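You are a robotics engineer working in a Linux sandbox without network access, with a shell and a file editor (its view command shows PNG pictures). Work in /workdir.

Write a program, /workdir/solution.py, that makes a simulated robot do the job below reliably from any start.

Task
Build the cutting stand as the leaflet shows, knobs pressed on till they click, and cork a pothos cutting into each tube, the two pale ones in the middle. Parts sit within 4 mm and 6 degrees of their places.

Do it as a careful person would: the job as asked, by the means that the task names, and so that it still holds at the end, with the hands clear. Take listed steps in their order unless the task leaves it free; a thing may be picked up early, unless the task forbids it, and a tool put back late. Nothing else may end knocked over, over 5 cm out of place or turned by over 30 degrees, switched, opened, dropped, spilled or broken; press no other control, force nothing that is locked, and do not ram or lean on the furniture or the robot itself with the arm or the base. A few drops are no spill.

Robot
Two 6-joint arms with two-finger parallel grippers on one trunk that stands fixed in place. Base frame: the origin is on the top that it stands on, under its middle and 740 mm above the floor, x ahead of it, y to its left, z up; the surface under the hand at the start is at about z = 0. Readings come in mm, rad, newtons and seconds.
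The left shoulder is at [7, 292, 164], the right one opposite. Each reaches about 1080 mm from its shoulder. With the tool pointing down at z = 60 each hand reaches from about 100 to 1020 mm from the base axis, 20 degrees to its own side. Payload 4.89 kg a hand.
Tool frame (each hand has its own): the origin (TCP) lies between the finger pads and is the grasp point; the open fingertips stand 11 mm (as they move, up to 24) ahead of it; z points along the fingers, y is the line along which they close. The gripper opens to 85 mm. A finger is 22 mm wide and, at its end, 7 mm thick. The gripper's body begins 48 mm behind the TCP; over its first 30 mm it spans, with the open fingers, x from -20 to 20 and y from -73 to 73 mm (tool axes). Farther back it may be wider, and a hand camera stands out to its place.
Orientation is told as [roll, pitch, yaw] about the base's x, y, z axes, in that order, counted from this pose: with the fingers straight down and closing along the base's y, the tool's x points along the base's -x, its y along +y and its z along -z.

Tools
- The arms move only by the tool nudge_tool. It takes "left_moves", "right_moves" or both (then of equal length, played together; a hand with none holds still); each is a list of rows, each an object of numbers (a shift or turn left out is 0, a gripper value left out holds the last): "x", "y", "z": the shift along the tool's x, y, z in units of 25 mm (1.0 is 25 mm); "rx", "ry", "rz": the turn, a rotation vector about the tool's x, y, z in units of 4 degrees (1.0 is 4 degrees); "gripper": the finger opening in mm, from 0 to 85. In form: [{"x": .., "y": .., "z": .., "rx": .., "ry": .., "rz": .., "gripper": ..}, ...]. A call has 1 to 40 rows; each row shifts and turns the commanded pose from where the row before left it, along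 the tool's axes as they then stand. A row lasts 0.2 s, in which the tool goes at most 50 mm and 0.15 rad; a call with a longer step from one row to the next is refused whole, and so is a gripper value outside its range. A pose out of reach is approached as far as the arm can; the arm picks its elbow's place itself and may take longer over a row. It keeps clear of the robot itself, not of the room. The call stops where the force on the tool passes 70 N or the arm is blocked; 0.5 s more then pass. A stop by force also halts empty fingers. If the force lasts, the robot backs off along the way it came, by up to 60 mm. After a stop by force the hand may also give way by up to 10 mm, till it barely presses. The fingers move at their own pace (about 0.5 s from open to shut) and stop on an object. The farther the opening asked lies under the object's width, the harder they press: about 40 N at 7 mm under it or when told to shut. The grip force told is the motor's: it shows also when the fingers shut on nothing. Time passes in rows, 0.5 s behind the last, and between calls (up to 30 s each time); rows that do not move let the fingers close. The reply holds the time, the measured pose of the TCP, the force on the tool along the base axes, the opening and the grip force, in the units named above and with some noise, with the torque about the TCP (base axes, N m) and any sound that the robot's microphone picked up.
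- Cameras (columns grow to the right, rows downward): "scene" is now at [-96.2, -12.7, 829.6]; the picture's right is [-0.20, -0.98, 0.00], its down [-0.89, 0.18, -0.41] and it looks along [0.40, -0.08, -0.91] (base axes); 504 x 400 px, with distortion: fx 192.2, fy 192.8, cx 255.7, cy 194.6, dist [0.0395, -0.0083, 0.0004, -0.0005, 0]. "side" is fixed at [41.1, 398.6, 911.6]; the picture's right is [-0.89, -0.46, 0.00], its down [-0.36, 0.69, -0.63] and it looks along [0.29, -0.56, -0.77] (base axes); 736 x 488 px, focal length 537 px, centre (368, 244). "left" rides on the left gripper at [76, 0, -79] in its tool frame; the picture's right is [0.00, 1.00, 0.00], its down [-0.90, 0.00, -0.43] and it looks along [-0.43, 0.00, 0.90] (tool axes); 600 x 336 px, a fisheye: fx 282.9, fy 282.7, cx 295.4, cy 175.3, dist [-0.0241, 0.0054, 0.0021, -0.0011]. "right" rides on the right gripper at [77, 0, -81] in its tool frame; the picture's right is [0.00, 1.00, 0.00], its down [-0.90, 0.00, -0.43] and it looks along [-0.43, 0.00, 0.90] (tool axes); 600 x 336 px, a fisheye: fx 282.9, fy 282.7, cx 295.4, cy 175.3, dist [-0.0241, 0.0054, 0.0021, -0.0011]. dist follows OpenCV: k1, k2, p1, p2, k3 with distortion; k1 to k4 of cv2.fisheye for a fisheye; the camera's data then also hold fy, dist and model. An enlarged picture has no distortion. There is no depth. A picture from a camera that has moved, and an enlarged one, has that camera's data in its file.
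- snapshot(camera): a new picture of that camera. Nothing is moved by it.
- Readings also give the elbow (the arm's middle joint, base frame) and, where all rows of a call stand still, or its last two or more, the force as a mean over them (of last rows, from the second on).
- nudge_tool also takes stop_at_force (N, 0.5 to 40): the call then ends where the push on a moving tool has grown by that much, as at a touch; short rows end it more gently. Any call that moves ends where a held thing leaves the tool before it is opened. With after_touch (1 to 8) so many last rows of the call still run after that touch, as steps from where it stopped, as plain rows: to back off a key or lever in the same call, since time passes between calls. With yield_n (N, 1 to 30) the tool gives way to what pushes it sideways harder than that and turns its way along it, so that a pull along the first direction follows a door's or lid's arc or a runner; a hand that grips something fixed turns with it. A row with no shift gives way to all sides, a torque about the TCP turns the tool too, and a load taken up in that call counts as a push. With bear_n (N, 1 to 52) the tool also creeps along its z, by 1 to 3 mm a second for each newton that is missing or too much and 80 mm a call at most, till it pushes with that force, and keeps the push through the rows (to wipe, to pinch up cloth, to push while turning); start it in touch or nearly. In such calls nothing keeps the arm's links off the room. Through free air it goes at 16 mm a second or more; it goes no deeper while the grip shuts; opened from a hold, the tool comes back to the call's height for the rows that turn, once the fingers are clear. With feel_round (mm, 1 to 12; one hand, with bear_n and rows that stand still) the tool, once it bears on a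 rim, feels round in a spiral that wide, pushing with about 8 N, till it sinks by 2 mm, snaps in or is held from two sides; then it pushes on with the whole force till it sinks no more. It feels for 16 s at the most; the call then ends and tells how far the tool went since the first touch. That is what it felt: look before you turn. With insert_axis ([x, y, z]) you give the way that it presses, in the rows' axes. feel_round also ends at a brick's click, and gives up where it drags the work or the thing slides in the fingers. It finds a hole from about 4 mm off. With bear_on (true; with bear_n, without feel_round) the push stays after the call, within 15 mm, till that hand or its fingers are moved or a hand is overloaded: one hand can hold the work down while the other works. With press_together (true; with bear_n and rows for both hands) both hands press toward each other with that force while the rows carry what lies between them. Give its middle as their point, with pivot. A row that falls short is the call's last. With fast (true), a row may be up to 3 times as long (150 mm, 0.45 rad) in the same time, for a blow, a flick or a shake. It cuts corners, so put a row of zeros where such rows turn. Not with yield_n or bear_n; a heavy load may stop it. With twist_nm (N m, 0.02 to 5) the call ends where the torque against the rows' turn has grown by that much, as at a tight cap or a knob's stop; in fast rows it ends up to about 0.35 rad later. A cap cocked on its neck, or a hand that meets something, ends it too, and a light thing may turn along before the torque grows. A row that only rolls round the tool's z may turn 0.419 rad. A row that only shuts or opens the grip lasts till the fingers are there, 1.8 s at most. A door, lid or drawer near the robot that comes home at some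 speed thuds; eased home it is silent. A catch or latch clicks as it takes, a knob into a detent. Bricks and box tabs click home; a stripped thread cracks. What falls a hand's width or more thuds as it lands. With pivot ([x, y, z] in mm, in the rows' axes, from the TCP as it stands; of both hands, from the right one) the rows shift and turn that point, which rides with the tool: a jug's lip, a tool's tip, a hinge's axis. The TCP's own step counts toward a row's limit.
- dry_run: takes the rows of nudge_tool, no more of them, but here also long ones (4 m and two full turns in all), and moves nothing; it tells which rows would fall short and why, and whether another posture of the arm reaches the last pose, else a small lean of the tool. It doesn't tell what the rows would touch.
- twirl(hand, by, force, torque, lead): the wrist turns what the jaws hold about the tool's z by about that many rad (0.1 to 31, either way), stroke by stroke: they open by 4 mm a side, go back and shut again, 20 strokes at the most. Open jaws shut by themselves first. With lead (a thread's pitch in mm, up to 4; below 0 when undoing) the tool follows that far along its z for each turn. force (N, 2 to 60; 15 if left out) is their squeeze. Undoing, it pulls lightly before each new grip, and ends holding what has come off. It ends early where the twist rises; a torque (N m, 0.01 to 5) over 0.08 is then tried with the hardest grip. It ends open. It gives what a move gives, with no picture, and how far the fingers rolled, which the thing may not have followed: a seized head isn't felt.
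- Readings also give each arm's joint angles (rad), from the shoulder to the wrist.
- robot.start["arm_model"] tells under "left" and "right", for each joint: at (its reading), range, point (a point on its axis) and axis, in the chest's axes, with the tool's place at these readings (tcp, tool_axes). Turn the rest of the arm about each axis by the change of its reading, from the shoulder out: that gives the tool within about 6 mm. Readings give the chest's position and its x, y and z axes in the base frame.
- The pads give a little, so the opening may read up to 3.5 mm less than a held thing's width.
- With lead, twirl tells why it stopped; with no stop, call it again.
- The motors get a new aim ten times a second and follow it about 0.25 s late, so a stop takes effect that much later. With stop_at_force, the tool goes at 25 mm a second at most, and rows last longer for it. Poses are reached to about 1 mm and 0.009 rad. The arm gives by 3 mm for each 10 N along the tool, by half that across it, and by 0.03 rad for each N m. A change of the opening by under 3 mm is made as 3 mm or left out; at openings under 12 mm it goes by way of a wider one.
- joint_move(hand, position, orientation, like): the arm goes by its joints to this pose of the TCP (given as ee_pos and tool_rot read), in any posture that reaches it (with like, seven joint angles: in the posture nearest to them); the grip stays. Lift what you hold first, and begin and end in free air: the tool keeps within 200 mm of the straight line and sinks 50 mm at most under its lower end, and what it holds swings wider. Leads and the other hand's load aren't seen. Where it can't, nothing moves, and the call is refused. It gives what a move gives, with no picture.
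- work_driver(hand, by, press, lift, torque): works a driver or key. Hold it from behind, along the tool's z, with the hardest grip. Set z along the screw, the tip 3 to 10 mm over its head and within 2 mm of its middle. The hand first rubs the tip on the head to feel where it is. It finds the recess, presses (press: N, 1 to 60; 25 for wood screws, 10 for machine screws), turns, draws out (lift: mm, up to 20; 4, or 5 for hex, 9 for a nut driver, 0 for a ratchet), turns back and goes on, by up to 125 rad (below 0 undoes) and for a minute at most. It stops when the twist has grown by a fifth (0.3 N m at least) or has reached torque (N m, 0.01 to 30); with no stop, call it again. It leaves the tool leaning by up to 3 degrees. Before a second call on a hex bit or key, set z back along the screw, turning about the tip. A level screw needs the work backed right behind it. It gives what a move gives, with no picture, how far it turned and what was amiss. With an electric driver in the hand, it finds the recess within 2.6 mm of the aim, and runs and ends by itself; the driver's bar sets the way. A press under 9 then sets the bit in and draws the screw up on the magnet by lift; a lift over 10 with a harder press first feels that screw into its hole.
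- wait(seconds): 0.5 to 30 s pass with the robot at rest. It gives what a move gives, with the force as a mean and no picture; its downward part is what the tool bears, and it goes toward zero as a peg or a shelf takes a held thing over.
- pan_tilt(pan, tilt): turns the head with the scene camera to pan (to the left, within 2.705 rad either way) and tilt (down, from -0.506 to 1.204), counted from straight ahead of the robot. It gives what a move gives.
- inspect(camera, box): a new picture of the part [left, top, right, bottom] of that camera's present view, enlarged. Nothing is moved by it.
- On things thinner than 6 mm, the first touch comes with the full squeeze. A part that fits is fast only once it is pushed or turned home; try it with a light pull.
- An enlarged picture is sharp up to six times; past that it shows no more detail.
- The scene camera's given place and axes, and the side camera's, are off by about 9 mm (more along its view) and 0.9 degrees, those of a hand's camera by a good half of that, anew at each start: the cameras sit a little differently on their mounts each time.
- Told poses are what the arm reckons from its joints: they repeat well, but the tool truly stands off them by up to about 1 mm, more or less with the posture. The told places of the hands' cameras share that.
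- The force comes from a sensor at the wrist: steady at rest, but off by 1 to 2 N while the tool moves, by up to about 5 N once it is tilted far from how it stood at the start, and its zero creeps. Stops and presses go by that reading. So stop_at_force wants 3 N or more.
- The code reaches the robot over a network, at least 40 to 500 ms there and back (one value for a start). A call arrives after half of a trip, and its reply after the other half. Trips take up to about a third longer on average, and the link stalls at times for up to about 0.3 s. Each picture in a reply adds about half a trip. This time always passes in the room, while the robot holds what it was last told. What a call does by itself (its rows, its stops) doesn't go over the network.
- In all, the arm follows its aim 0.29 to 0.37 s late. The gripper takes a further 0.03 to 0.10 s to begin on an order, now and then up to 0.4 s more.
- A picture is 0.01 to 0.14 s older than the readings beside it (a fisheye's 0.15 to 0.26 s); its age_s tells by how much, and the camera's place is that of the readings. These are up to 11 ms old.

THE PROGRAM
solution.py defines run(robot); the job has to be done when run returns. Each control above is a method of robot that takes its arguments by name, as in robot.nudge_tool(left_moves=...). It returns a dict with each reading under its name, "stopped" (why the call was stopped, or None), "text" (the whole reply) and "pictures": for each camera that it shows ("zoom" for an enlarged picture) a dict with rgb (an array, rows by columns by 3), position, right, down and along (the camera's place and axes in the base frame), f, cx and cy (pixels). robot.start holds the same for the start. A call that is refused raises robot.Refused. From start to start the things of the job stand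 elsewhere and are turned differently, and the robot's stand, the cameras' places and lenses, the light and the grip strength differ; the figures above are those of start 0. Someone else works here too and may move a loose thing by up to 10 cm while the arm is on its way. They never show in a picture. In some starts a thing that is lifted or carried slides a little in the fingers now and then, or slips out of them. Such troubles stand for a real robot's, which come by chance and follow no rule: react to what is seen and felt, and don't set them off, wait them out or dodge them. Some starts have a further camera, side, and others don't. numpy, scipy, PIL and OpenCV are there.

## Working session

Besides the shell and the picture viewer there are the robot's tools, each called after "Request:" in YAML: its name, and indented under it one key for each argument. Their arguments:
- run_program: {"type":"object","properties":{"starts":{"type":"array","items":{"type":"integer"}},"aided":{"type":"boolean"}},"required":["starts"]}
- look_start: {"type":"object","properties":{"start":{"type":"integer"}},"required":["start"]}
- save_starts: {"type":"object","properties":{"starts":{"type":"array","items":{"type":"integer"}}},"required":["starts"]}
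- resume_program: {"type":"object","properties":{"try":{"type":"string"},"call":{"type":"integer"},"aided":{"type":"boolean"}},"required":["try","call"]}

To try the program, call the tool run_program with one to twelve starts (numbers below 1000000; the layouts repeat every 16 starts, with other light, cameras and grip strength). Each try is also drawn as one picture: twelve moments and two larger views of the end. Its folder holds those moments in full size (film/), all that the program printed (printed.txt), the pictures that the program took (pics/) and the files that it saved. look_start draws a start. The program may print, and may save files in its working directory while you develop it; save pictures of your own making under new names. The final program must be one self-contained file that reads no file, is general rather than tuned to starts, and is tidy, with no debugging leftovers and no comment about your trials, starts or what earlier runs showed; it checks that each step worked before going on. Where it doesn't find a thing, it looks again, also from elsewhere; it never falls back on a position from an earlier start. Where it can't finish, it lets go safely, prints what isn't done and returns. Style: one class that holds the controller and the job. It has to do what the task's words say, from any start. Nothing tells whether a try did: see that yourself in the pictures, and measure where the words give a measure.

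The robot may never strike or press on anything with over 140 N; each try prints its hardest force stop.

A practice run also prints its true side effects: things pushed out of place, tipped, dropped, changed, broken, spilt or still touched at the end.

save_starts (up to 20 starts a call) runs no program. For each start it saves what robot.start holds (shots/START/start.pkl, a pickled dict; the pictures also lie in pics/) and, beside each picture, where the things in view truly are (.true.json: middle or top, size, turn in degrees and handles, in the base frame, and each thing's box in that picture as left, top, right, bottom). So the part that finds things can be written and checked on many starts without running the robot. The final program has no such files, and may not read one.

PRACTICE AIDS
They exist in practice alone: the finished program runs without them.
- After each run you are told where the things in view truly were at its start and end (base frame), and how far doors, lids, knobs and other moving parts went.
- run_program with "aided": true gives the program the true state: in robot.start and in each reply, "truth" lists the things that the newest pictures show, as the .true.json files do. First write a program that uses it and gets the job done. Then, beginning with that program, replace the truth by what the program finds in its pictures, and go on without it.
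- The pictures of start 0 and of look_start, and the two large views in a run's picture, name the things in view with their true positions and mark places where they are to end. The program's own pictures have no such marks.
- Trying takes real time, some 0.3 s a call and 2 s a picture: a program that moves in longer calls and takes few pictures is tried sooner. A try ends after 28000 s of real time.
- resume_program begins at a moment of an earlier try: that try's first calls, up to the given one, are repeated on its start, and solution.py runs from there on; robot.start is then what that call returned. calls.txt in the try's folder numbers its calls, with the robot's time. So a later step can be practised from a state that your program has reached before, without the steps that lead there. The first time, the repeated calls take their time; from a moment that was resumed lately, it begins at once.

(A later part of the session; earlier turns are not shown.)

```bash
cd /workdir && cat dev/p7_job.py
```

```text
    # ------------------------------------------------------------ planning

    def ease(self, hand, poses, way, without, spare=0.0):
        """How well the open hand comes to each pose along its fingers, up to 2; far below zero if it doesn't."""
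        pads, body = np.vstack([pad_balls(way.opening), pad_balls(way.width)]), hand_balls(way.opening)
        blocks, top = self.obstacles_for(hand, [*without, "top"]), self.blocks["top"]
        alive, room = np.flatnonzero(gap(placed_balls(poses, pads), pads[:, 3], top) > 1), np.full(len(poses), -9.0)
        tips = rest = np.full(len(alive), 1e3)
        for back in (0, 22, APPROACH):
            T = poses[alive] @ pose(-back * Z)
            tips = np.minimum(tips, gap(placed_balls(T, pads), pads[:, 3], blocks))
            rest = np.minimum(rest, self.room_at(hand, T, body, blocks + top))
            free = (tips > 0.5 + spare / 2) & (rest > 1.5 + spare)
            alive, tips, rest = alive[free], tips[free], rest[free]
        stretch = 1 - ramp(joints_for(self.arms[hand], poses[alive])[0][:, 2], 0.3, 0.9)
        room[alive] = np.minimum(tips, 6) / 6 + np.minimum(rest, 24) / 24 - stretch
        for side, failed in self.failures:
            room -= (side == hand) * np.exp(-np.linalg.norm((poses - failed)[:, :3] * (3, 3, 3, 0.05), axis=(1, 2)))
        return room

    def put_ease(self, hand, thing, held, way, places, height, spare=0.0):
        """The tool poses that let the held thing down to these places from this height, and the ease of each."""
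        puts = places @ np.linalg.inv(held)
        without = [thing.name] + [tube.name for tube in self.all_of("tube") if tube.on is self.plinth
                                  and np.linalg.norm(tube.T[:2, 3] - places[0, :2, 3]) < 5]
        room = self.ease(hand, puts, way, without, spare)
        free = np.flatnonzero(room > -5)
        over = self.room_at(hand, shifted(puts[free], height * Z), hand_balls(way.width), self.obstacles_for(hand, without))
        room[free[over < 3 + spare]] = -9
        return puts, room

    def seat_ease(self, hand, thing, way, seat):
        """How well the hand, holding the thing in this way, sets it into the seat."""
        places, height = self.plinth.T @ seat @ thing.kind.rolls, thing.kind.entry + HOVER
        return self.put_ease(hand, thing, np.linalg.inv(way.poses[0]), way, places, height, 1.5)[1].max() if way.seats else -9

    def take_ease(self, hand, thing, way, places):
        """How well the hand takes the thing from each of these places, by the steepest pose of this way."""
        takes = places[:, None] @ way.poses
        return self.ease(hand, takes[np.arange(len(places)), takes[:, :, 2, 2].argmin(1)], way, [thing.name])

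    def outlook(self, thing, places):
        """How well the thing could later be taken from each of these places, by a grasp that serves to seat it."""
        seats = [seat for sort, seat, shade in STEPS if (sort, shade) == (thing.sort, thing.shade)]
        seat, best = min(seats, key=lambda seat: self.fitted(thing.sort, seat) is not None), np.full(len(places), -4.0)
        rest, self.rest = self.rest, dict(FOLDED)
        self.blocks["stand"] = [block(self.plinth.T @ pose(70 * Z), (175, 23, 70))] * (thing.sort == "cutting")
        for hand in HANDS:
            ways = [(self.seat_ease(hand, thing, way, seat) - way.cost, way)
                    for way in thing.kind.grasps if way.seats and way.cost < 1.25]
            for score, way in sorted(ways, key=lambda pair: -pair[0])[:None if thing.sort in ("knob", "tube") else 4]:
                best = np.maximum(best, score + self.take_ease(hand, thing, way, places))
        self.rest, self.blocks["stand"] = rest, []
        return best

    def openness(self, thing, places):
        """How easy the thing would be to take at each of these places; where it couldn't be, how much room is round it."""
        blocks = self.obstacles([thing.name, "top"]) + [b for hand in HANDS for b in self.arm_blocks(hand, self.rest[hand])]
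        room = gap(placed_balls(places, thing.kind.balls[[0]] if thing.sort == "cutting" else thing.kind.balls).mean(1)[:, None]
                   + COLUMN[:, :3], COLUMN[:, 3], blocks)
        narrow = [way for way in thing.kind.grasps if way.opening < way.width + 10]
        scores = [self.take_ease(hand, thing, way, places) - way.cost for hand in HANDS for way in narrow[2::3]]
        return np.minimum(room, 20) / 25 + np.maximum(np.max(scores, 0), -2)

    def best_takes(self, thing, frame, ways, hands, without):
        """For each hand and each of the ways, told in this frame, of taking the thing: the best tool pose, if any."""
        options = []
        for hand, way in itertools.product(hands, ways):
            takes = frame @ way.poses
            scores = self.ease(hand, takes, way, without) - way.cost - 0.3 * (1 + takes[:, 2, 2])
            if thing.sort == "cutting" and without:
                balls = np.vstack([pad_balls(way.opening), hand_balls(way.opening)])
                scores += np.minimum(gap(placed_balls(takes, balls), balls[:, 3], self.blocks[thing.name][-1:]), 0) / 20
            take = takes[scores.argmax()]
            options.append(SimpleNamespace(hand=hand, way=way, score=scores.max(), take=take, held=np.linalg.inv(take) @ thing.T,
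                                           rest=dict(self.rest)))
        return [option for option in options if option.score > -4]

    def passes(self, thing, option, shifts):
        """Whether the hand can move from the option's pose through these shifts."""
        balls = np.vstack([pad_balls(option.way.width), hand_balls(option.way.width)])
        riders = [rider.name for rider in self.things if rider.on is thing]
        blocks = self.obstacles_for(option.hand, [thing.name, "top", *riders])
        return self.room_at(option.hand, track(option.take, shifts), balls, blocks).min() > 0

    def brushing(self, thing, poses):
        """How much the thing would brush its neighbours on its way through these poses."""
        riders = [rider.name for rider in self.things if rider.on is thing]
        at = placed_balls(poses, thing.kind.balls).reshape(-1, 1, 3)
        room = gap(at, np.zeros(1), self.obstacles([thing.name, "top", *riders])).reshape(len(poses), -1)
        depth = np.maximum(thing.kind.balls[:, 3] - room, 0)
        return np.maximum(depth - depth[0], 0).max(0).sum() / 15

    def way_out(self, thing, option):
        """Shifts that lift the thing from among its neighbours or out of its hole, and what they cost."""
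        if thing.on:
            ways = [[(60 if thing.on is self.rack else thing.kind.entry + 18) * thing.T[:3, 2]]]
        else:
            slides = [far * aside + 3 * Z for far in (25, 55, 95) for aside in level_ways(thing.T, 45)]
            ways = [[60 * Z]] + [[slide, slide + 60 * Z] for slide in slides]
        best = (None, 9.0)
        for shifts in ways:
            if best[1] > 0.2 and self.passes(thing, option, shifts):
                cost = 0 if thing.on else self.brushing(thing, track(thing.T, shifts))
                best = min(best, (shifts, cost + (len(shifts) - 1) * np.linalg.norm(shifts[0]) / 150), key=lambda way: way[1])
        return best

    def best_rest(self, thing, planner, enough):
        """The planner's best plan for the thing, with the other arm at rest in one posture or, if that isn't enough, another."""
        best = None
        for self.rest in self.rests_for(thing.T[:3, 3]):
            best = max(filter(None, (best, planner())), key=lambda plan: plan.score, default=None)
            if best and best.score > enough:
                break
        return best

    def plan(self, thing, seat=None, hands=HANDS):
        """The best grasp by which a hand takes the thing and, if a seat is given, sets it there; None if there is none."""
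        return self.best_rest(thing, lambda: self.best_grasp(thing, seat, hands), 0.5)

    def best_grasp(self, thing, seat, hands):
        options = self.best_takes(thing, thing.T, thing.kind.grasps, hands, [thing.name])
        for option in options * (seat is not None):
            option.score += self.seat_ease(option.hand, thing, option.way, seat)
        options = sorted((option for option in options if option.score > -4), key=lambda option: -option.score)[:6]
        for option in options:
            option.lift, cost = self.way_out(thing, option)
            option.score -= cost
        return max((option for option in options if option.lift), key=lambda option: option.score, default=None)

    def best_push(self, thing):
        """The best push by shut fingers that takes the thing toward the open; None if there is none."""
        if thing.sort == "cutting":
            levers = carry(thing.T, np.array([(8, 65), (25, 65), (-22, 65), (-45, 65), (75, -30)])[..., None] * Z)
        else:
            levers = [(aim, None) for aim in self.marks_of(thing)[1:4]]
        tries = [(aim, way, far, pushed(thing.T, aim, pivot, far * way))
                 for (aim, pivot), way, far in itertools.product(levers, level_ways(thing.T, 30), (25, 50, 80))
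                 if thing.sort != "cutting" or unit(thing.T[:3, 3] - aim) @ way > -0.3
                 or abs((aim - thing.T[:3, 3]) @ thing.T[:3, 2]) < 10]
        gains = self.openness(thing, np.stack([path[-1] for *_, path in tries]))
        gains -= [far / 100 + 0.5 * self.brushing(thing, path) for _, _, far, path in tries]
        best, takes = SimpleNamespace(score=-9, hand=None), {}
        for gain, (aim, way, far, path) in sorted(zip(gains, tries), key=lambda pair: -pair[0]):
            if gain + 1 > best.score and (key := (*aim, *way)) not in takes:
                takes[key] = self.best_takes(thing, pose(aim, axes_along(Z, way)), [PUSHES], HANDS, [])
            for option in takes[key] if gain + 1 > best.score else ():
                slide = (far + (aim - carry(option.take, fingertip(PUSHES.width) * Z)) @ way - 18) * way
                if gain + option.score > best.score and self.passes(thing, option, [slide]):
                    best = SimpleNamespace(**{**vars(option), "score": gain + option.score, "lift": [slide], "end": path[-1]})
        return best if best.hand else None

    def plan_shove(self, slides):
        """The best grasp for sliding the holder by one of these shifts, each given with its gain; None if there is none."""
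        holder, best = self.holder, SimpleNamespace(score=-np.inf, hand=None)
        options = self.best_takes(holder, holder.T, holder.kind.grasps, HANDS, [holder.name])
        for gain, slide in slides:
            gain -= self.brushing(holder, track(holder.T, [slide])) / 2
            for option in options:
                if gain + option.score > best.score and self.passes(holder, option, [slide]):
                    best = SimpleNamespace(**{**vars(option), "score": gain + option.score, "lift": [slide]})
        return best if best.hand else None

    def helpful_slides(self, thing):
        """The shifts of the holder that would leave more room to take the thing, as (gain, shift)."""
        holder, home, slides = self.holder, self.holder.T, []
        solid = self.obstacles([holder.name, "top", *(cutting.name for cutting in self.all_of("cutting"))])
        for slide in [0 * X] + [home[:3, :3] @ (far * aside) for far in (35, 65, 100, 140) for aside in level_ways(home, 30)]:
            swept = placed_balls(track(home, [slide])[1:], holder.kind.balls)
            near_home = np.linalg.norm(self.holder_shift + slide) < 150
            if not slides or near_home and gap(swept, holder.kind.balls[:, 3], solid).min() > 4:
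                self.note(holder, shifted(home, slide))
                slides.append((self.openness(thing, thing.T[None])[0] - np.linalg.norm(slide) / 100, slide))
        self.note(holder, home)
        return [(gain, slide) for gain, slide in slides if gain > slides[0][0] + 0.7]

    def free_spots(self, thing, near):
        """Level poses on the top at which the thing could rest clear of all else, the best first, and how good they are."""
        spots = ground(((120, 620), (-470, 330)))[::10, ::10].reshape(-1, 3)
        spots = np.stack([flat_pose(*spot, yaw) for spot in spots for yaw in range(0, 360, 45)])
        blocks = self.obstacles([thing.name, "top"]) + [block(self.plinth.T, (200, 60, 100))]
        blocks += [rod(arm.base * (1, 1, 0), arm.base, 170) for arm in self.arms.values()]
        balls, places = thing.kind.balls[::len(thing.kind.balls) // 12 + 1], spots @ thing.kind.rests[0]
        room = gap(placed_balls(places, balls), balls[:, 3], blocks)
        room = np.minimum(room, 50) + 0.5 * np.minimum(gap(places[:, None, :3, 3], np.zeros(1), blocks), 100) - 1e3 * (room < 8)
        waiting = [b for sort in ("upright", "rail", "knob", "cutting")
                   for part in self.unfitted(sort) for b in self.blocks[part.name]]
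        merit = room / 40 + np.minimum(gap(placed_balls(places, balls), balls[:, 3], waiting), 60) / 15
        merit -= np.linalg.norm(places[:, :3, 3] - near, axis=1) / 500
        order = np.argsort(-merit)[:min(400, np.sum(merit > -5))]
        return spots[order], merit[order]

    # ------------------------------------------------------------ taking and setting down

    def in_place(self, thing, view):
        """Whether a last view from just before the grasp still shows the thing where it was."""
        if thing.sort == "cutting":
            body = carry(thing.T, np.outer(np.linspace(3 if thing.on else -80, 14, 32), Z))
            colour = np.maximum(*(tint_at([view], name, body)[0] for name in ("cork", "stem")))
            share = np.mean(colour[sighted(view, body)[1]].tolist() + [1])
        else:
            subject = thing.on if thing.sort == "tube" else thing
            share = abs(fit(subject.kind.shape, subject.T, [view], ON_TOP, (3, 2), firmness=30.0)[1]) if subject else 1
        log('  in place', round(share, 2))
        return share > (0.3 if thing.sort in ("knob", "holder") or thing.tries > 3 else 0.6)

    def reach_for(self, thing, plan):
        """Brings the open fingers round the thing. Returns whether they got there without meeting anything."""
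        hand, self.rest, self.examined = plan.hand, plan.rest, None
        log('  reach', thing.name, hand, 'w', plan.way.width, plan.way.opening, 'tilt', round(angle_between(plan.held[:3, 2], -Z)), fmt(plan.take), 'score', round(plan.score, 2), np.round(plan.lift[0]))
        thing.tries += 1
        self.failures.append((hand, plan.take))
        if not self.travel(hand, plan.take @ pose(-APPROACH * Z), plan.way.opening):
            log('  no way to the grasp')
            return False
        if not self.in_place(thing, self.shoot(hand, [thing.name, *([thing.on.name] if thing.on else [])])):
            return False
        met = self.slide(hand, plan.take, 25, stop_at_force=5 if thing.sort == "cutting" else 10)
        if "leant on" in self.state["text"]:
            self.bumps[hand].append(joints_for(self.arms[hand], plan.take[None])[0][0])
< truncated lines 222-397 >
...linth, or None."""
        height, places = thing.kind.entry + HOVER, seat @ thing.kind.rolls
        puts, room = self.put_ease(hand, thing, thing.held, way, self.plinth.T @ places, height, -1.5)
        turning = np.abs(joints_for(self.arms[hand], shifted(puts, height * Z))[0] - self.joints(hand)).sum(1)
        if not np.any(room > -5): log('  no put')
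        for best in np.argsort(0.2 * np.sqrt(turning) - room)[:min(3, np.sum(room > -5))]:
            if len(self.load[hand]) and self.bring(hand, thing, shifted(puts[best], height * Z)):
                return places[best]
        return None

    def let_down(self, hand, thing, put, feel):
        """Lowers the held thing till the tool is at put; it may feel round on a rim. Returns whether it is home."""
        soft = thing.sort == "cutting"
        self.park(other(hand))
        for above in (8, 4):
            self.slide(hand, shifted(put, (thing.kind.entry + above) * Z), 40, stop_at_force=8)
            if above > 4:
                log('  bias', np.round((self.tool(hand) - self.aim[hand])[:3, 3], 1))
                self.aim[hand][:3, 3] = self.tool(hand)[:3, 3]
        for _ in range(3):
            down = self.aim[hand][2, 3] - put[2, 3] + (1.5 if soft else 9)
            met = self.slide(hand, shifted(self.aim[hand], -down * Z), 10 if down < 40 else 25, stop_at_force=4 if soft else 8)
            short = self.tool(hand)[2, 3] - put[2, 3]
            log('  left to go', round(short, 1), np.round((self.tool(hand) - put)[:2, 3], 1))
            if short < {"cutting": 12.5, "knob": 7, "tube": 11}.get(thing.sort, 3.5):
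                return bool(met) or soft
            if not (feel and self.holds(hand)):
                break
            self.send(hand, [self.aim[hand]] * 2, bear_n=10, feel_round=5, insert_axis=(-self.aim[hand][2, :3]).tolist())
            if self.tool(hand)[2, 3] - put[2, 3] > short - 2:
                break
        return False

    def insert(self, hand, thing, way, seat):
        """Sets the held thing into its seat on the plinth and lets go; if it doesn't go home, it is laid aside."""
        hold_known, stand_known, misses = thing.sort != "cutting", False, 0
        for _ in range(7):
            place = self.hover(hand, thing, way, seat) if misses < 3 else None
            if place is None:
                break
            view = self.shoot(hand)
            log('  HOLD', thing.name, self.robot.n, np.round(thing.held[:3].ravel(), 4).tolist())
            if not self.track_stand([view], thing.sort in ("upright", "rail")) and not stand_known:
                self.find_stand(other(hand), thing)
                stand_known = True
                continue
            moved = 0 if hold_known else self.see_hold(hand, thing, view)
            put = self.plinth.T @ place @ np.linalg.inv(thing.held)
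            if moved is None and thing.sort == "cutting" and thing.tries < 4:
                self.failures.append((hand, put))
                misses += 1
                continue
            if moved and moved > 6:
                continue
            # An upright that sits askew in the fingers would tip over while it is felt round: it is looked at first.
            feel = thing.sort != "cutting" and (thing.sort != "upright" or misses > 0)
            if self.let_down(hand, thing, put, feel) or not self.holds(hand):
                self.note(thing, self.plinth.T @ place, self.plinth)
                self.release(hand, way.opening)
                break
            self.slide(hand, shifted(self.aim[hand], (put[2, 3] + thing.kind.entry + HOVER - self.aim[hand][2, 3]) * Z), 40)
            if self.still_held(hand, thing):
                self.failures.append((hand, put))
                self.find_stand(other(hand), thing)
            hold_known, stand_known, misses = thing.sort == "knob", True, misses + 1
        if len(self.load[hand]):
            self.set_down(hand, thing, way)

    def press(self, hand, point, opening, force=0):
        """Presses down on the point with the fingertips. Returns how much higher it was met; None if out of reach."""
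        poses = np.stack([pose(point, turn(Z, yaw) @ FINGERS_DOWN) @ pose(-fingertip(opening) * Z) for yaw in ALL_ROUND])
        room = self.room_at(hand, shifted(poses, 3 * Z), hand_balls(opening), self.obstacles_for(hand))
        best = np.argmax(np.minimum(room, 20) - np.abs(joints_for(self.arms[hand], poses)[0] - self.joints(hand)).sum(1))
        if room[best] < 3 or not self.travel(hand, shifted(poses[best], 30 * Z), opening):
            return None
        self.slide(hand, shifted(poses[best], -6 * Z), 25, stop_at_force=4)
        met = self.tool(hand)[2, 3] - poses[best][2, 3]
        log('  touch', round(met, 1))
        if force and -4 < met < 12:
            self.slide(hand, shifted(poses[best], -22 * Z), 10, stop_at_force=force)
            self.slide(hand, shifted(poses[best], 6 * Z), 25)
            self.slide(hand, shifted(poses[best], -6 * Z), 15, stop_at_force=4)
            met = self.tool(hand)[2, 3] - poses[best][2, 3]
            log('  pressed', round(met, 1))
        self.slide(hand, shifted(poses[best], 40 * Z), 80)
        return met

    def looks_seated(self, thing, views):
        """Whether the views show the thing in its seat; a single view of a cork tells that only if it is from the side."""
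        if thing.sort == "cutting":
            T, share = fit_corked(thing.T, views)
            share *= len(views) > 1 or angle_between(thing.T[:3, 3] - views[0].told[:3, 3], -Z) > 65
        else:
            T, share = fit(thing.kind.shape, thing.T, views, FREE, (5, 3, 2), firmness=5.0)
        log('  seated', thing.name, len(views), round(share, 2), np.round(twist_between(thing.T, T) * (1, 1, 1, 57, 57, 57), 1))
        return share > (0.5 if len(views) < 2 else 0.3) and apart(T, thing.T)[0] < 3.5

    def seated(self, hand, thing):
        """Whether the thing sits in its seat: a knob is pressed and felt, a tube is felt, the rest are looked at."""
        if thing.sort in ("knob", "tube"):
            top, opening, force = (22.5, 3, 40) if thing.sort == "knob" else (145, 13, 0)
            met = self.press(hand, carry(thing.T, top * Z), opening, force)
            if thing.sort == "knob" and self.clicks < sum(knob.on is self.plinth for knob in self.all_of("knob")):
                log('  no click')
                met = self.press(hand, carry(thing.T, top * Z), opening, force)
            return met is None or abs(met) < 2.5
        views = [self.shoot(hand, [thing.name])]
        return self.looks_seated(thing, views) or self.looks_seated(thing, self.look_at(hand, thing, 3, views))

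    # ------------------------------------------------------------ the job

    def best_plan(self, things, seat=None):
        """Chooses among the things, looks closely at the chosen one and plans its grasp. Gives both."""
        plans = [(thing, self.plan(thing, seat)) for thing in things]
        thing, plan = max(plans, key=lambda pair: (pair[1].score if pair[1] else -9) - 0.3 * pair[0].tries)
        self.rest = plan.rest if plan else self.rests_for(thing.T[:3, 3])[0]
        if thing is self.examined:
            return thing, plan
        hand = plan.hand if plan else nearer_hand(thing.T[:3, 3])
        if not self.examine(hand, thing):
            return None, None
        plan = self.plan(thing, seat, [hand])
        return thing, plan if plan and plan.score > 1 + (seat is not None) else self.plan(thing, seat)

    def cuttings_near(self, blocks, distance):
        """The loose cuttings that lie over these blocks or within this distance of them."""
        balls = KINDS["cutting"].balls
        return [cutting for cutting in self.unfitted("cutting") if not cutting.on and gap(
            carry(cutting.T, balls[:, :3]) - np.outer((0, 20, 40), Z)[:, None], balls[:, 3], blocks).min() < distance]

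    def move_aside(self, things):
        """Lays one of the things on a free part of the top; if it is hard to take, makes room or pushes it into the open."""
        thing, plan = self.best_plan(things)
        log('ASIDE', thing and thing.name, plan and round(plan.score, 2))
        if thing is None:
            return
        if not (thing.on or plan and plan.score > -0.5):
            # What lies partly on the holder's foot would ride along with it.
            at = carry(np.linalg.inv(self.holder.T) @ thing.T, thing.kind.balls[:, :3])
            beside = (np.abs(at[:, :2]) - (150, 35)).max(1).min()
            if (beside > 0 or thing.tries > 4) and beside < 70 and self.holder.tries < 4:
                if self.shove(self.helpful_slides(thing)):
                    return
        if plan and (thing.on or plan.score > -0.5 or thing.tries % 2 == 0):
            if self.pick(thing, plan):
                self.set_down(plan.hand, thing, plan.way)
        elif thing.on:
            thing.tries += 1
        else:
            self.push(thing)

    def hindering(self, thing, seat):
        """The other loose cuttings that make the thing harder to take, or to set into the seat if one is given."""
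        def score(without):
            kept = {cutting.name: self.blocks.pop(cutting.name) for cutting in without}
            plan = self.plan(thing, seat)
            self.blocks.update(kept)
            return plan.score if plan else -9

        places = self.blocks[thing.name] + self.blocks[self.plinth.name] * (seat is not None)
        near = [cutting for cutting in self.cuttings_near(places, 90) if cutting is not thing and cutting.tries < 4]
        free = score(near) if near else 0
        if free < -8:
            return [cutting for cutting in self.cuttings_near(self.blocks[thing.name], 20)
                    if cutting is not thing and cutting.tries < 4]
        return [cutting for cutting in near if score([c for c in near if c is not cutting]) < free - 0.7]

    def make_way(self, thing, seat=None):
        """Helps a thing that can't go straight to its seat: it is laid aside, or a cutting that hinders it."""
        self.move_aside(self.hindering(thing, seat) + [thing] * (thing.sort == "cutting") or [thing])

    def fitted(self, sort, seat):
        """The thing of this sort that is known to sit in this seat, or None."""
        return next((thing for thing in self.all_of(sort) if thing.on is self.plinth
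                     and np.linalg.norm((thing.T - self.plinth.T @ seat)[:3, 3]) < 10), None)

    def install(self, sort, seat, shade):
        """Does one step of the leaflet. Returns whether it is done."""
        hand, tried = nearer_hand(carry(self.plinth.T, seat[:3, 3])), False
        for turns in range(16):
            self.recover()
            thing = self.fitted(sort, seat)
            if thing and self.seated(hand, thing):
                return True
            if thing:
                self.examined = None
                self.examine(hand, thing)
                continue
            if turns > 13 or not self.search(sort, lambda: self.fitted(sort, seat) or self.unfitted(sort, shade)):
                break
            if tried and sort == "cutting" and not self.install("tube", shifted(seat, -145 * Z), None):
                break
            things, tried = sorted(self.unfitted(sort, shade), key=lambda thing: thing.on is self.rack), False
            stuck = [thing for thing in things if thing.on and thing.on.sort == "tube"]
            thing, plan = self.best_plan(things[:1] if sort == "tube" else stuck or things, seat)
            if thing is None or thing.on is self.plinth:
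                continue
            if not (plan and (plan.score > 0.5 or thing.tries or sort != "cutting")):
                self.make_way(thing, seat)
            elif self.pick(thing, plan):
                hand, tried = plan.hand, True
                self.insert(hand, thing, plan.way, seat)
        return False

    def take_stock(self):
        """Finds all the parts."""
        self.survey()
        for thing in self.all_of("knob", "cutting"):
            if not thing.sure and not thing.on:
                self.examine(nearer_hand(thing.T[:3, 3]), thing)
        self.search("cutting", lambda: len(self.all_of("cutting")) == 4, 8)
        self.blocks["unseen"] = []

    def clear_parts(self):
        """Takes the cuttings off the parts that they lie on."""
        for _ in range(10):
            self.recover()
            parts = [b for thing in self.all_of("plinth", "rail", "upright", "knob") for b in self.blocks[thing.name]]
            lying = self.cuttings_near(parts, 5)
            if not lying and len(self.all_of("upright", "knob")) < 4:
                lying = [cutting for cutting in self.unfitted("cutting") if cutting.T[2, 3] > 24 and not cutting.on]
            lying = [cutting for cutting in lying if cutting.tries < 4]
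            if lying:
                self.make_way(max(lying, key=lambda cutting: cutting.T[2, 3] - 5 * cutting.tries))

    def check_cuttings(self, steps):
        """Looks the cuttings over and corks any again that isn't home. Gives the steps that stay undone."""
        corks = np.array([carry(self.plinth.T @ seat, 8 * Z) for _, seat, _ in steps])
        views = self.look(nearer_hand(corks[0]), corks, 3, 260, [cutting.name for cutting in self.all_of("cutting")])
        home = [(step, self.fitted(*step[:2])) for step in steps]
        doubtful = [step for step, cutting in home if not (cutting and self.looks_seated(cutting, views))]
        return [step for step in doubtful if not self.install(*step)]

    def put_holder_back(self):
        """Slides the holder back to where it stood, if it was slid aside."""
        self.rest = dict(FOLDED)
        for _ in range(4):
            if np.linalg.norm(self.holder_shift) > 20:
                self.shove([(share, -share * self.holder_shift) for share in (1, 0.8, 0.5)])

    def work(self):
        """Does the whole job, leaves both hands empty and clear, and prints what isn't done."""
        undone = list(STEPS)
        try:
            self.take_stock()
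            listing(self); checkpoint(self, 'stock')
            self.clear_parts()
            checkpoint(self, 'clear')
            while undone and (log('STEP', 13 - len(undone)) or self.install(*undone[0]) or undone[0][0] == "cutting"):
                undone.pop(0)
                checkpoint(self, f's{12 - len(undone)}')
            self.put_holder_back()
            undone = undone or self.check_cuttings(STEPS[-4:])
        except (self.robot.Refused, ArithmeticError, LookupError, ValueError) as trouble:
            print("The job was broken off:", trouble)
        for hand in HANDS:
            if len(self.load[hand]):
                self.let_go(hand, min(self.width(hand) + 15, 85))
        for hand in HANDS:
            self.park(hand)
        for sort, seat, shade in undone:
            print(f"Not done: the {shade + ' ' if shade else ''}{sort}, {seat[0, 3]:.0f} mm from the plinth's middle.")
```

```bash
cd /workdir && cat dev/p5_motion.py
```

```text
# ---------------------------------------------------------------- the robot at work

APPROACH, HOVER = 50, 14

# An arm at rest is folded on its own side, or swung inward where its shoulder's housing would be in the way.
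FOLDED = {hand: np.array([swing, -0.45, 1.25, 0.8, np.pi / 2, 0]) for hand, swing in zip(HANDS, (-0.5, 0.3))}
SWUNG_IN = np.array([1.1, -0.1, 1.0, 2.1, np.pi / 2, 0])


class CuttingStand:
    """The controller of both arms, and the job."""

    def __init__(self, robot):
        self.robot, self.state = robot, robot.start
        self.arms = {hand: make_arm(hand, robot.start) for hand in HANDS}
        self.aim = {hand: self.tool(hand) for hand in HANDS}
        self.opening = {hand: 85.0 for hand in HANDS}
        self.load = {hand: np.zeros((0, 4)) for hand in HANDS}
        self.mount = {hand: np.linalg.inv(self.tool(hand)) @ told_camera(robot.start["pictures"][hand]) for hand in HANDS}
        self.eye = {hand: SimpleNamespace(fix=np.eye(4), cast=None) for hand in HANDS}
        self.blocks = {"trunk": trunk_blocks(self.arms.values()), "guard": guard_blocks(self.arms.values()),
                       "top": [block(pose(-500 * Z), (3000, 3000, 500))], "walls": wall_blocks(),
                       "unseen": [block(pose((510, 0, 0)), (220, 900, 200)), block(pose((680, 0, 0)), (70, 900, 268))]}
        self.rest = dict(FOLDED)
        self.random = np.random.default_rng(0)
        self.things, self.numbers, self.unseen = [], itertools.count(), np.ones(len(CELLS))
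        self.last_seen, self.lost = {sort: [] for sort in KINDS}, []
        self.plinth = self.holder = self.rack = self.examined = None
        self.failures, self.bumps, self.clicks, self.holder_shift = [], {hand: [] for hand in HANDS}, 0, np.zeros(3)

    # ------------------------------------------------------------ moving

    def tool(self, hand):
        axes = Rotation.from_euler("xyz", self.state[hand + "_tool_rot"]).as_matrix() @ FINGERS_DOWN
        return pose(self.state[hand + "_ee_pos"], axes)

    def width(self, hand):
        return self.state[hand + "_grip_width"]

    def joints(self, hand):
        return joints_for(self.arms[hand], self.aim[hand][None])[0][0]

    def squeezes(self, hand):
        return self.state[hand + "_finger_force"] > 0.35

    def holds(self, hand):
        """Whether the fingers press on something; they are given a moment to settle before the answer is no."""
        return self.squeezes(hand) or any(self.settled_squeeze(hand) > 0.35 for _ in range(2))

    def send(self, hand, poses, opening=None, **options):
        """Plays tool poses, one a row. Returns why the robot stopped early, or None."""
        stopped = None
        while len(poses) and not stopped:
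            poses = in_rows([self.aim[hand], *poses])
            now, poses = poses[:40], poses[40:]
            rows = [row_between(A, B) for A, B in zip([self.aim[hand], *now], now)]
            if opening is not None:
                rows[0]["gripper"] = self.opening[hand] = float(opening)
            self.state = self.robot.nudge_tool(**{hand + "_moves": rows}, **options)
            tool, stopped, opening = self.tool(hand), self.state["stopped"], None
            self.clicks += "heard:" in self.state["text"] and "snap" in self.state["text"]
            off, twist = apart(now[-1], tool)
            if not stopped and off > 2.5 and "out of reach" in self.state["text"]:
                stopped = "out of reach"
                self.bumps[hand].append(joints_for(self.arms[hand], now[-1:])[0][0])
            self.aim[hand] = tool if stopped or off > 2.5 or twist > 1.2 else now[-1].copy()
            if stopped and "left the tool" in stopped and self.squeezes(hand):
                passed = np.argmin([sum(apart(T, tool)) for T in now])
                poses, stopped = np.concatenate([now[max(passed, 1):], poses]), None
        return stopped

    def slide(self, hand, goal, speed=150, **options):
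        """Moves the tool on a straight line, at this speed in mm a second."""
        way, twist = apart(self.aim[hand], goal)
        rows = int(np.ceil(max(way / (0.2 * speed), twist / 7, 1)))
        return self.send(hand, between(self.aim[hand], goal, np.arange(1, rows + 1) / rows), **options)

    def grip(self, hand, opening):
        self.send(hand, [self.aim[hand]], opening)

    def settled_squeeze(self, hand):
        self.send(hand, [self.aim[hand]] * 2)
        return self.state[hand + "_finger_force"]

    def obstacles(self, without=()):
        return [b for name, blocks in self.blocks.items() if name not in without for b in blocks]

    def obstacles_for(self, hand, without=()):
        """What a hand has to keep clear of while the other arm is at rest."""
        return self.obstacles(without) + self.arm_blocks(other(hand), self.rest[other(hand)])

    def arm_blocks(self, hand, Q):
        T, joints = arm_at(self.arms[hand], Q[None])
        blocks = [rod(a[0], b[0], radius + 20) for a, b, radius, _ in arm_rods(self.arms[hand], joints)]
        blocks += ball_blocks(T[0], self.load[hand][::len(self.load[hand]) // 12 + 1], 25)
        return blocks + [block(T[0] @ pose((20, 0, -65)), (70, 65, 85), 25)]

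    def clearance(self, hand, Q, balls, blocks):
        """How far the arm and the balls on its tool stay from the blocks and the arm, for each row of joint angles."""
        T, joints = arm_at(self.arms[hand], Q)
        rods = arm_rods(self.arms[hand], joints)
        (centres, radii), at = arm_balls(rods), placed_balls(T, balls)
        upper, wrist = rods[0][3] + rods[1][3], rods[-1][3]
        least = np.minimum(gap(at, balls[:, 3], blocks), gap(centres[:, upper:], radii[upper:] + 8, blocks))
        foreign = [b for b in blocks if not any(b is own for own in self.blocks["trunk"] + self.blocks["guard"])]
        for shoulder in ((centres[:, :upper], radii[:upper] + 8), keel_balls(self.arms[hand], joints)):
            least = np.minimum(least, 5 * gap(*shoulder, foreign))
        least = np.minimum(least, rod_gap(at, balls[:, 3], *rods[3][:3]) - 3)
        for a, b, radius, _ in rods[:2]:
            least = np.minimum(least, rod_gap(at, balls[:, 3], a, b, radius + 23))
            least = np.minimum(least, rod_gap(centres[:, -wrist:], radii[-wrist:], a, b, radius + 33))
        for bump in self.bumps[hand]:
            least = np.minimum(least, 10 * joint_span(Q, bump) - 50)
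        return least

    def room_at(self, hand, T, balls, blocks):
        """The clearance at each of the tool poses; far below zero where a pose is out of reach."""
        Q, reached = joints_for(self.arms[hand], T)
        room = np.full(len(T), -1e3)
        if reached.any():
            room[reached] = self.clearance(hand, Q[reached], balls, blocks)
        return room

    def route(self, hand, goal, opening, tries, care=1.0):
        """Joint angles, closely spaced, along a free way to the goal pose; None if no way is found.

        Away from its ends, the way keeps more and more clear of all that is known, and high over what isn't.
        """
        arm, ends = self.arms[hand], np.stack([self.aim[hand], goal])
        (first, last), (_, reached) = joints_for(arm, ends)
        balls = np.vstack([pad_balls(opening), hand_balls(opening), self.load[hand]])
        blocks = self.obstacles() + self.arm_blocks(other(hand), self.joints(other(hand)))
        rooms, heights = self.clearance(hand, np.stack([first, last]), balls, blocks), lowest(ends, balls)

        def free_part(a, b):
            Q = np.linspace(a, b, int(joint_span(a, b)) + 2)
            T = arm_at(arm, Q)[0]
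            off = np.linalg.norm(T[:, None, :3, 3] - ends[:, :3, 3], axis=2)
            free = self.clearance(hand, Q, balls, blocks) >= np.minimum(25 * care, (rooms + 0.1 * care * off).min(1)) - 1.5
            free &= lowest(T, balls) >= care * np.minimum(140, (heights + 0.25 * off).min(1) - 15)
            free &= np.abs(joints_for(arm, T)[0] - Q).max(1) < 0.01
            return Q[:np.argmin([*free, False])]

        def waypoint(turns, corner):
            """Above the ends at first; then near the corner, or on the way from it to a posture with the hand high."""
            T = arm_at(arm, corner[None])[0]
            by = (60, 140, 260)[turns] * Z if turns < 3 else self.random.uniform((-120, -120, -20), (120, 120, 160))
            (near,), (fine,) = joints_for(arm, shifted(T, by))
            high = self.random.uniform((-0.6, -0.4, 0.9, 0.8, 1.2, -2), (1.2, 0.5, 2.0, 2.2, 1.9, 2))
            return near if fine and (turns < 3 or turns % 2) else corner + (high - corner) * self.random.uniform(0.2, 1, 6)

        return connect(first, last, free_part, waypoint, tries) if reached and rooms[1] > -3 else None

    def travel(self, hand, goal, opening=None, alone=True, tries=120):
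        """Takes the tool round everything known to the goal pose. Returns whether it got there."""
        if alone:
            self.park(other(hand))
        if opening is not None and opening < self.width(hand) - 5:
            self.grip(hand, opening)
        widest = min(max(opening or 0, self.width(hand)), 85)
        Q = self.route(hand, goal, widest, tries)
        if Q is None and tries > 50:
            Q = self.route(hand, goal, widest, tries, care=0.35)
        if Q is None:
            return False
        T = arm_at(self.arms[hand], Q)[0]
        spins = Rotation.from_matrix(T[:-1, :3, :3].transpose(0, 2, 1) @ T[1:, :3, :3]).magnitude()
        steps = np.maximum(np.linalg.norm(np.diff(T[:, :3, 3], axis=0), axis=1) / 45, spins / 0.135)
        gone = np.r_[0, np.cumsum(np.maximum(steps, np.abs(np.diff(Q, axis=0)).max(1) / 0.2) + 1e-9)]
        rows = np.arange(int(np.ceil(gone[-1])) + 2)
        pace = np.minimum(1, np.minimum(rows + 1, len(rows) - rows) / 3)
        marks = np.cumsum(pace) / pace.sum() * gone[-1]
        poses = arm_at(self.arms[hand], np.column_stack([np.interp(marks, gone, q) for q in Q.T]))[0]
        poses[-1] = goal
        stopped = self.send(hand, [*poses, goal], opening)
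        if stopped and "left the tool" not in stopped:
            log('  BUMP', hand, stopped)
            self.bumps[hand].append(self.joints(hand))
            gone = joint_span(Q, self.joints(hand)).argmin()
            self.send(hand, T[max(gone - 12, 0):gone][::-2])
        off, twist = apart(goal, self.tool(hand))
        return not stopped and off < 4 and twist < 2

    def rests_for(self, place):
        """The postures of rest that may leave room at this place, the likelier first."""
        hand = nearer_hand(place)
        away = gap(place[None, None], np.array([200]), self.arm_blocks(hand, FOLDED[hand])[:1])[0] + 200
        rests = [dict(FOLDED), {**FOLDED, hand: SWUNG_IN}]
        return rests[::-1] if away < 60 else rests[:1 + (away < 200)]

    def park(self, hand):
        """Takes the arm to its posture of rest, if it isn't there yet."""
        rest = arm_at(self.arms[hand], self.rest[hand][None])[0][0]
        return apart(rest, self.aim[hand])[0] < 5 or self.travel(hand, rest, alone=False)
```

```bash
cd /workdir && sed -n 218,402p dev/p7_job.py
```

```text
            return False
        met = self.slide(hand, plan.take, 25, stop_at_force=5 if thing.sort == "cutting" else 10)
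        if "leant on" in self.state["text"]:
            self.bumps[hand].append(joints_for(self.arms[hand], plan.take[None])[0][0])
        elif not met:
            return True
        self.release(hand, plan.way.opening)
        return False

    def pick(self, thing, plan):
        """Takes the thing by the planned grasp and lifts it. Returns whether the hand holds it."""
        hand, way = plan.hand, plan.way
        if not self.reach_for(thing, plan):
            return False
        reached = self.tool(hand)
        for under in thing.kind.closing:
            self.grip(hand, way.width - under)
            if thing.sort == "cutting" and (under > 2 or self.squeezes(hand)):
                if np.mean([self.settled_squeeze(hand) for _ in range(3)]) > (0.75 if under > 2 else 1.4):
                    break
        if not self.holds(hand) or abs(self.width(hand) - way.width + 1) > (9 if thing.sort == "cutting" else 4):
            log('  grasp failed')
            self.release(hand, way.opening)
            if thing.sort == "tube" and thing.tries > 1:
                self.forget(thing, thing.T[:3, 3])
            return False
        self.failures.pop()
        tool = self.tool(hand) if apart(self.tool(hand), reached)[0] < 3 else reached
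        off = twist_between(plan.held, np.linalg.inv(tool) @ thing.T)
        self.note_hold(hand, thing, twisted(plan.held, off * (1, 0, 1, 0, 1, 0)))
        origin = thing.T
        self.note(thing, None)
        for shift in plan.lift:
            self.slide(hand, shifted(plan.take, shift), 70)
            if not self.still_held(hand, thing, origin):
                return False
        return True

    def shove(self, slides):
        """Slides the holder by the best of these shifts, or first clears its way. Returns whether either was tried."""
        plan, holder = self.plan_shove(slides), self.holder
        log('SHOVE', len(slides), plan and round(plan.score, 2), plan and np.round(plan.lift[0]))
        if plan is None:
            return False
        ahead = self.cuttings_near([b for T in track(holder.T, plan.lift)[1::2] for b in boxes(HOLDER, T)], -3)
        ahead = [cutting for cutting in ahead if cutting.tries < 2 and (take := self.plan(cutting)) and take.score > 0]
        if ahead:
            self.move_aside(ahead)
            return True
        if not self.reach_for(holder, plan):
            self.follow(plan.hand, holder)
            return True
        before = holder.T
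        self.grip(plan.hand, plan.way.width - holder.kind.closing[0])
        if self.holds(plan.hand):
            self.failures.pop()
            self.slide(plan.hand, shifted(plan.take, plan.lift[0]), 25, stop_at_force=10)
            self.note(holder, shifted(before, (self.tool(plan.hand) - plan.take)[:3, 3] * (1, 1, 0)))
        self.release(plan.hand, plan.way.opening)
        self.follow(plan.hand, holder)
        self.holder_shift += (holder.T - before)[:3, 3]
        return True

    def push(self, thing):
        """Pushes a thing that can't be taken toward the open."""
        plan = self.best_rest(thing, lambda: self.best_push(thing), 0.5)
        log('RAKE', thing.name, plan and round(plan.score, 2), plan and np.round(plan.lift[0]), plan and np.round(carry(np.linalg.inv(thing.T) @ plan.take, 24 * Z)))
        if plan is None:
            thing.tries += 2
            if thing.tries > 5:
                self.forget(thing, thing.T[:3, 3])
        elif self.reach_for(thing, plan):
            self.slide(plan.hand, shifted(plan.take, plan.lift[0]), 20, stop_at_force=4)
            share = apart(self.tool(plan.hand), plan.take)[0] / np.linalg.norm(plan.lift[0])
            self.note(thing, between(thing.T, plan.end, [share])[0])
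            self.release(plan.hand, plan.way.opening)

    def note_hold(self, hand, thing, held):
        thing.held = held
        self.load[hand] = np.column_stack([carry(held, thing.kind.balls[:, :3]), thing.kind.balls[:, 3]])

    def still_held(self, hand, thing, origin=None):
        """Whether the thing is still in the fingers; if not, it is taken to be back at its origin, or lost below them."""
        if len(self.load[hand]) and not self.holds(hand):
            if origin is None:
                self.forget(thing, self.tool(hand)[:3, 3] * (1, 1, 0))
            else:
                log('  SLIP', thing.name)
                self.note(thing, origin)
            self.load[hand], above = np.zeros((0, 4)), shifted(self.aim[hand], 50 * Z)
            if self.room_at(hand, above[None], hand_balls(self.width(hand)), self.obstacles_for(hand)) > 5:
                self.slide(hand, above, 80)
        return len(self.load[hand]) > 0

    def bring(self, hand, thing, goal):
        """Carries the held thing till the tool is at the goal. Returns whether it got there, still holding it."""
        arrived = self.travel(hand, goal)
        if not arrived: log('  not brought', self.state['stopped'], np.round(apart(goal, self.tool(hand))))
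        return self.still_held(hand, thing) and arrived

    def release(self, hand, opening):
        """Opens the fingers and draws them back."""
        self.grip(hand, opening)
        self.load[hand] = np.zeros((0, 4))
        self.slide(hand, self.aim[hand] @ pose(-APPROACH * Z), 80)

    def see_hold(self, hand, thing, own):
        """Lets the other hand look at the held thing from the side, and notes how it sits in the fingers.

        Returns by how much that moves its lower end; None if the views don't tell.
        """
        rest, tool, before = self.rest[hand], self.tool(hand), thing.held
        self.rest[hand], thing.T = self.joints(hand), tool @ before
        veil(own, self.screens())
        views = self.look_at(other(hand), thing, 3, [own])
        middle, fits = carry(thing.T, 8 * Z) if thing.sort == "cutting" else carry(tool, 14 * Z), []
        for degrees in (0, -14, 14, -28, 28, -44, 44, -60, 60, -78, 78):
            T = pose(middle, turn(tool[:3, 1], degrees)) @ pose(-middle) @ thing.T
            if thing.sort in ("cutting", "tube"):
                fits.append((fit_stem if thing.sort == "cutting" else fit_tube)(T, views))
            else:
                fits.append(fit(thing.kind.shape, T, views, FREE, (10, 6, 3, 2), firmness=2.0))
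        T, share = max(fits, key=lambda found: found[1] - apart(found[0], thing.T)[1] / 500)
        log('  see hold', len(views), round(share, 2), np.round(twist_between(before, np.linalg.inv(tool) @ T) * (1, 1, 1, 57, 57, 57), 1), [(round(s, 2), round(apart(F, thing.T)[1])) for F, s in fits])
        self.rest[hand], thing.T = rest, None
        if len(views) < 2 or share < (0.35 if thing.sort == "cutting" else 0.5):
            return None
        self.note_hold(hand, thing, np.linalg.inv(tool) @ T)
        end = thing.kind.balls[:, 2].min() * Z
        return np.linalg.norm(carry(thing.held, end) - carry(before, end))

    def set_down(self, hand, thing, way):
        """Lays the held thing on a free part of the top; failing that, on what lies below it."""
        spots, merit = self.free_spots(thing, self.tool(hand)[:3, 3] * (0.5, 0.3, 0) + 150 * X)
        grasp = np.linalg.inv(thing.held)
        lies = [T for rest in thing.kind.rests for T in sorted(rest @ thing.kind.rolls, key=lambda T: (T @ grasp)[2, 2])[:2]]
        places = (spots[:, None] @ np.stack(lies)).reshape(-1, 4, 4)
        merit = np.tile(np.repeat(merit, len(lies)) + self.outlook(thing, places), 3)
        places = np.concatenate([shifted(places, above * Z) for above in (0, 8, 22)])
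        puts, room = self.put_ease(hand, thing, thing.held, way, places, 45)
        merit += room - 2 * puts[:, 2, 2] - places[:, 2, 3] / 10 - 99 * (room < -5)
        merit -= 0.05 * np.abs(joints_for(self.arms[hand], puts)[0] - self.joints(hand)).sum(1)
        for best in np.argsort(-merit)[:min(20, np.sum(room > -5)):4]:
            if len(self.load[hand]) and self.bring(hand, thing, shifted(puts[best], 45 * Z)):
                self.slide(hand, shifted(puts[best], -2 * Z), 25, stop_at_force=4)
                self.note(thing, places[best])
                self.release(hand, way.opening)
                log('  set down', thing.name, fmt(thing.T))
        if len(self.load[hand]):
            self.let_go(hand, way.opening)
            self.forget(thing, self.tool(hand)[:3, 3] * (1, 1, 0))

    def let_go(self, hand, opening):
        """Lowers what the hand holds till it touches, and opens the fingers."""
        self.slide(hand, shifted(self.aim[hand], -self.aim[hand][2, 3] * Z), 25, stop_at_force=4)
        self.release(hand, opening)

    # ------------------------------------------------------------ fitting

    def track_stand(self, views, correct):
        """Whether the views agree with the stand's place, judged by the rail once that is on; they may also correct it."""
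        guide = self.fitted(*STEPS[2][:2]) or self.plinth
        held = [b for hand in HANDS for b in ball_blocks(self.tool(hand), self.load[hand], 4)]
        for view in views:
            veil(view, self.screens([guide.name]) + held)
        reaches, firmness = ((8, 5, 3, 2), 2.0) if len(views) > 1 else ((4, 2, 2), 100.0)
        T, share = fit(guide.kind.shape, guide.T, views, ON_TOP, reaches, firmness=firmness)
        log('  track', guide.name, len(views), round(share, 2), np.round(twist_between(guide.T, T)[[0, 1, 5]] * (1, 1, 57.3), 2))
        if share > 0.5 and correct:
            self.note(self.plinth, T @ np.linalg.inv(guide.T) @ self.plinth.T)
        return share < 0 or share > 0.3 and apart(T, guide.T)[0] < 2

    def find_stand(self, hand, thing):
        """Finds the stand anew. The uprights may lean in their slots, so for a knob it is the rail's place that counts."""
        self.follow(hand, self.plinth)
        if thing.sort == "knob" and len(views := self.look_at(hand, self.fitted(*STEPS[2][:2]), 3)) > 1:
            self.track_stand(views, True)

    def hover(self, hand, thing, way, seat):
        """Brings the held thing over its seat. Gives the pose that it is to have on the plinth, or None."""
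        height, places = thing.kind.entry + HOVER, seat @ thing.kind.rolls
        puts, room = self.put_ease(hand, thing, thing.held, way, self.plinth.T @ places, height, -1.5)
        turning = np.abs(joints_for(self.arms[hand], shifted(puts, height * Z))[0] - self.joints(hand)).sum(1)
        if not np.any(room > -5): log('  no put')
        for best in np.argsort(0.2 * np.sqrt(turning) - room)[:min(3, np.sum(room > -5))]:
```

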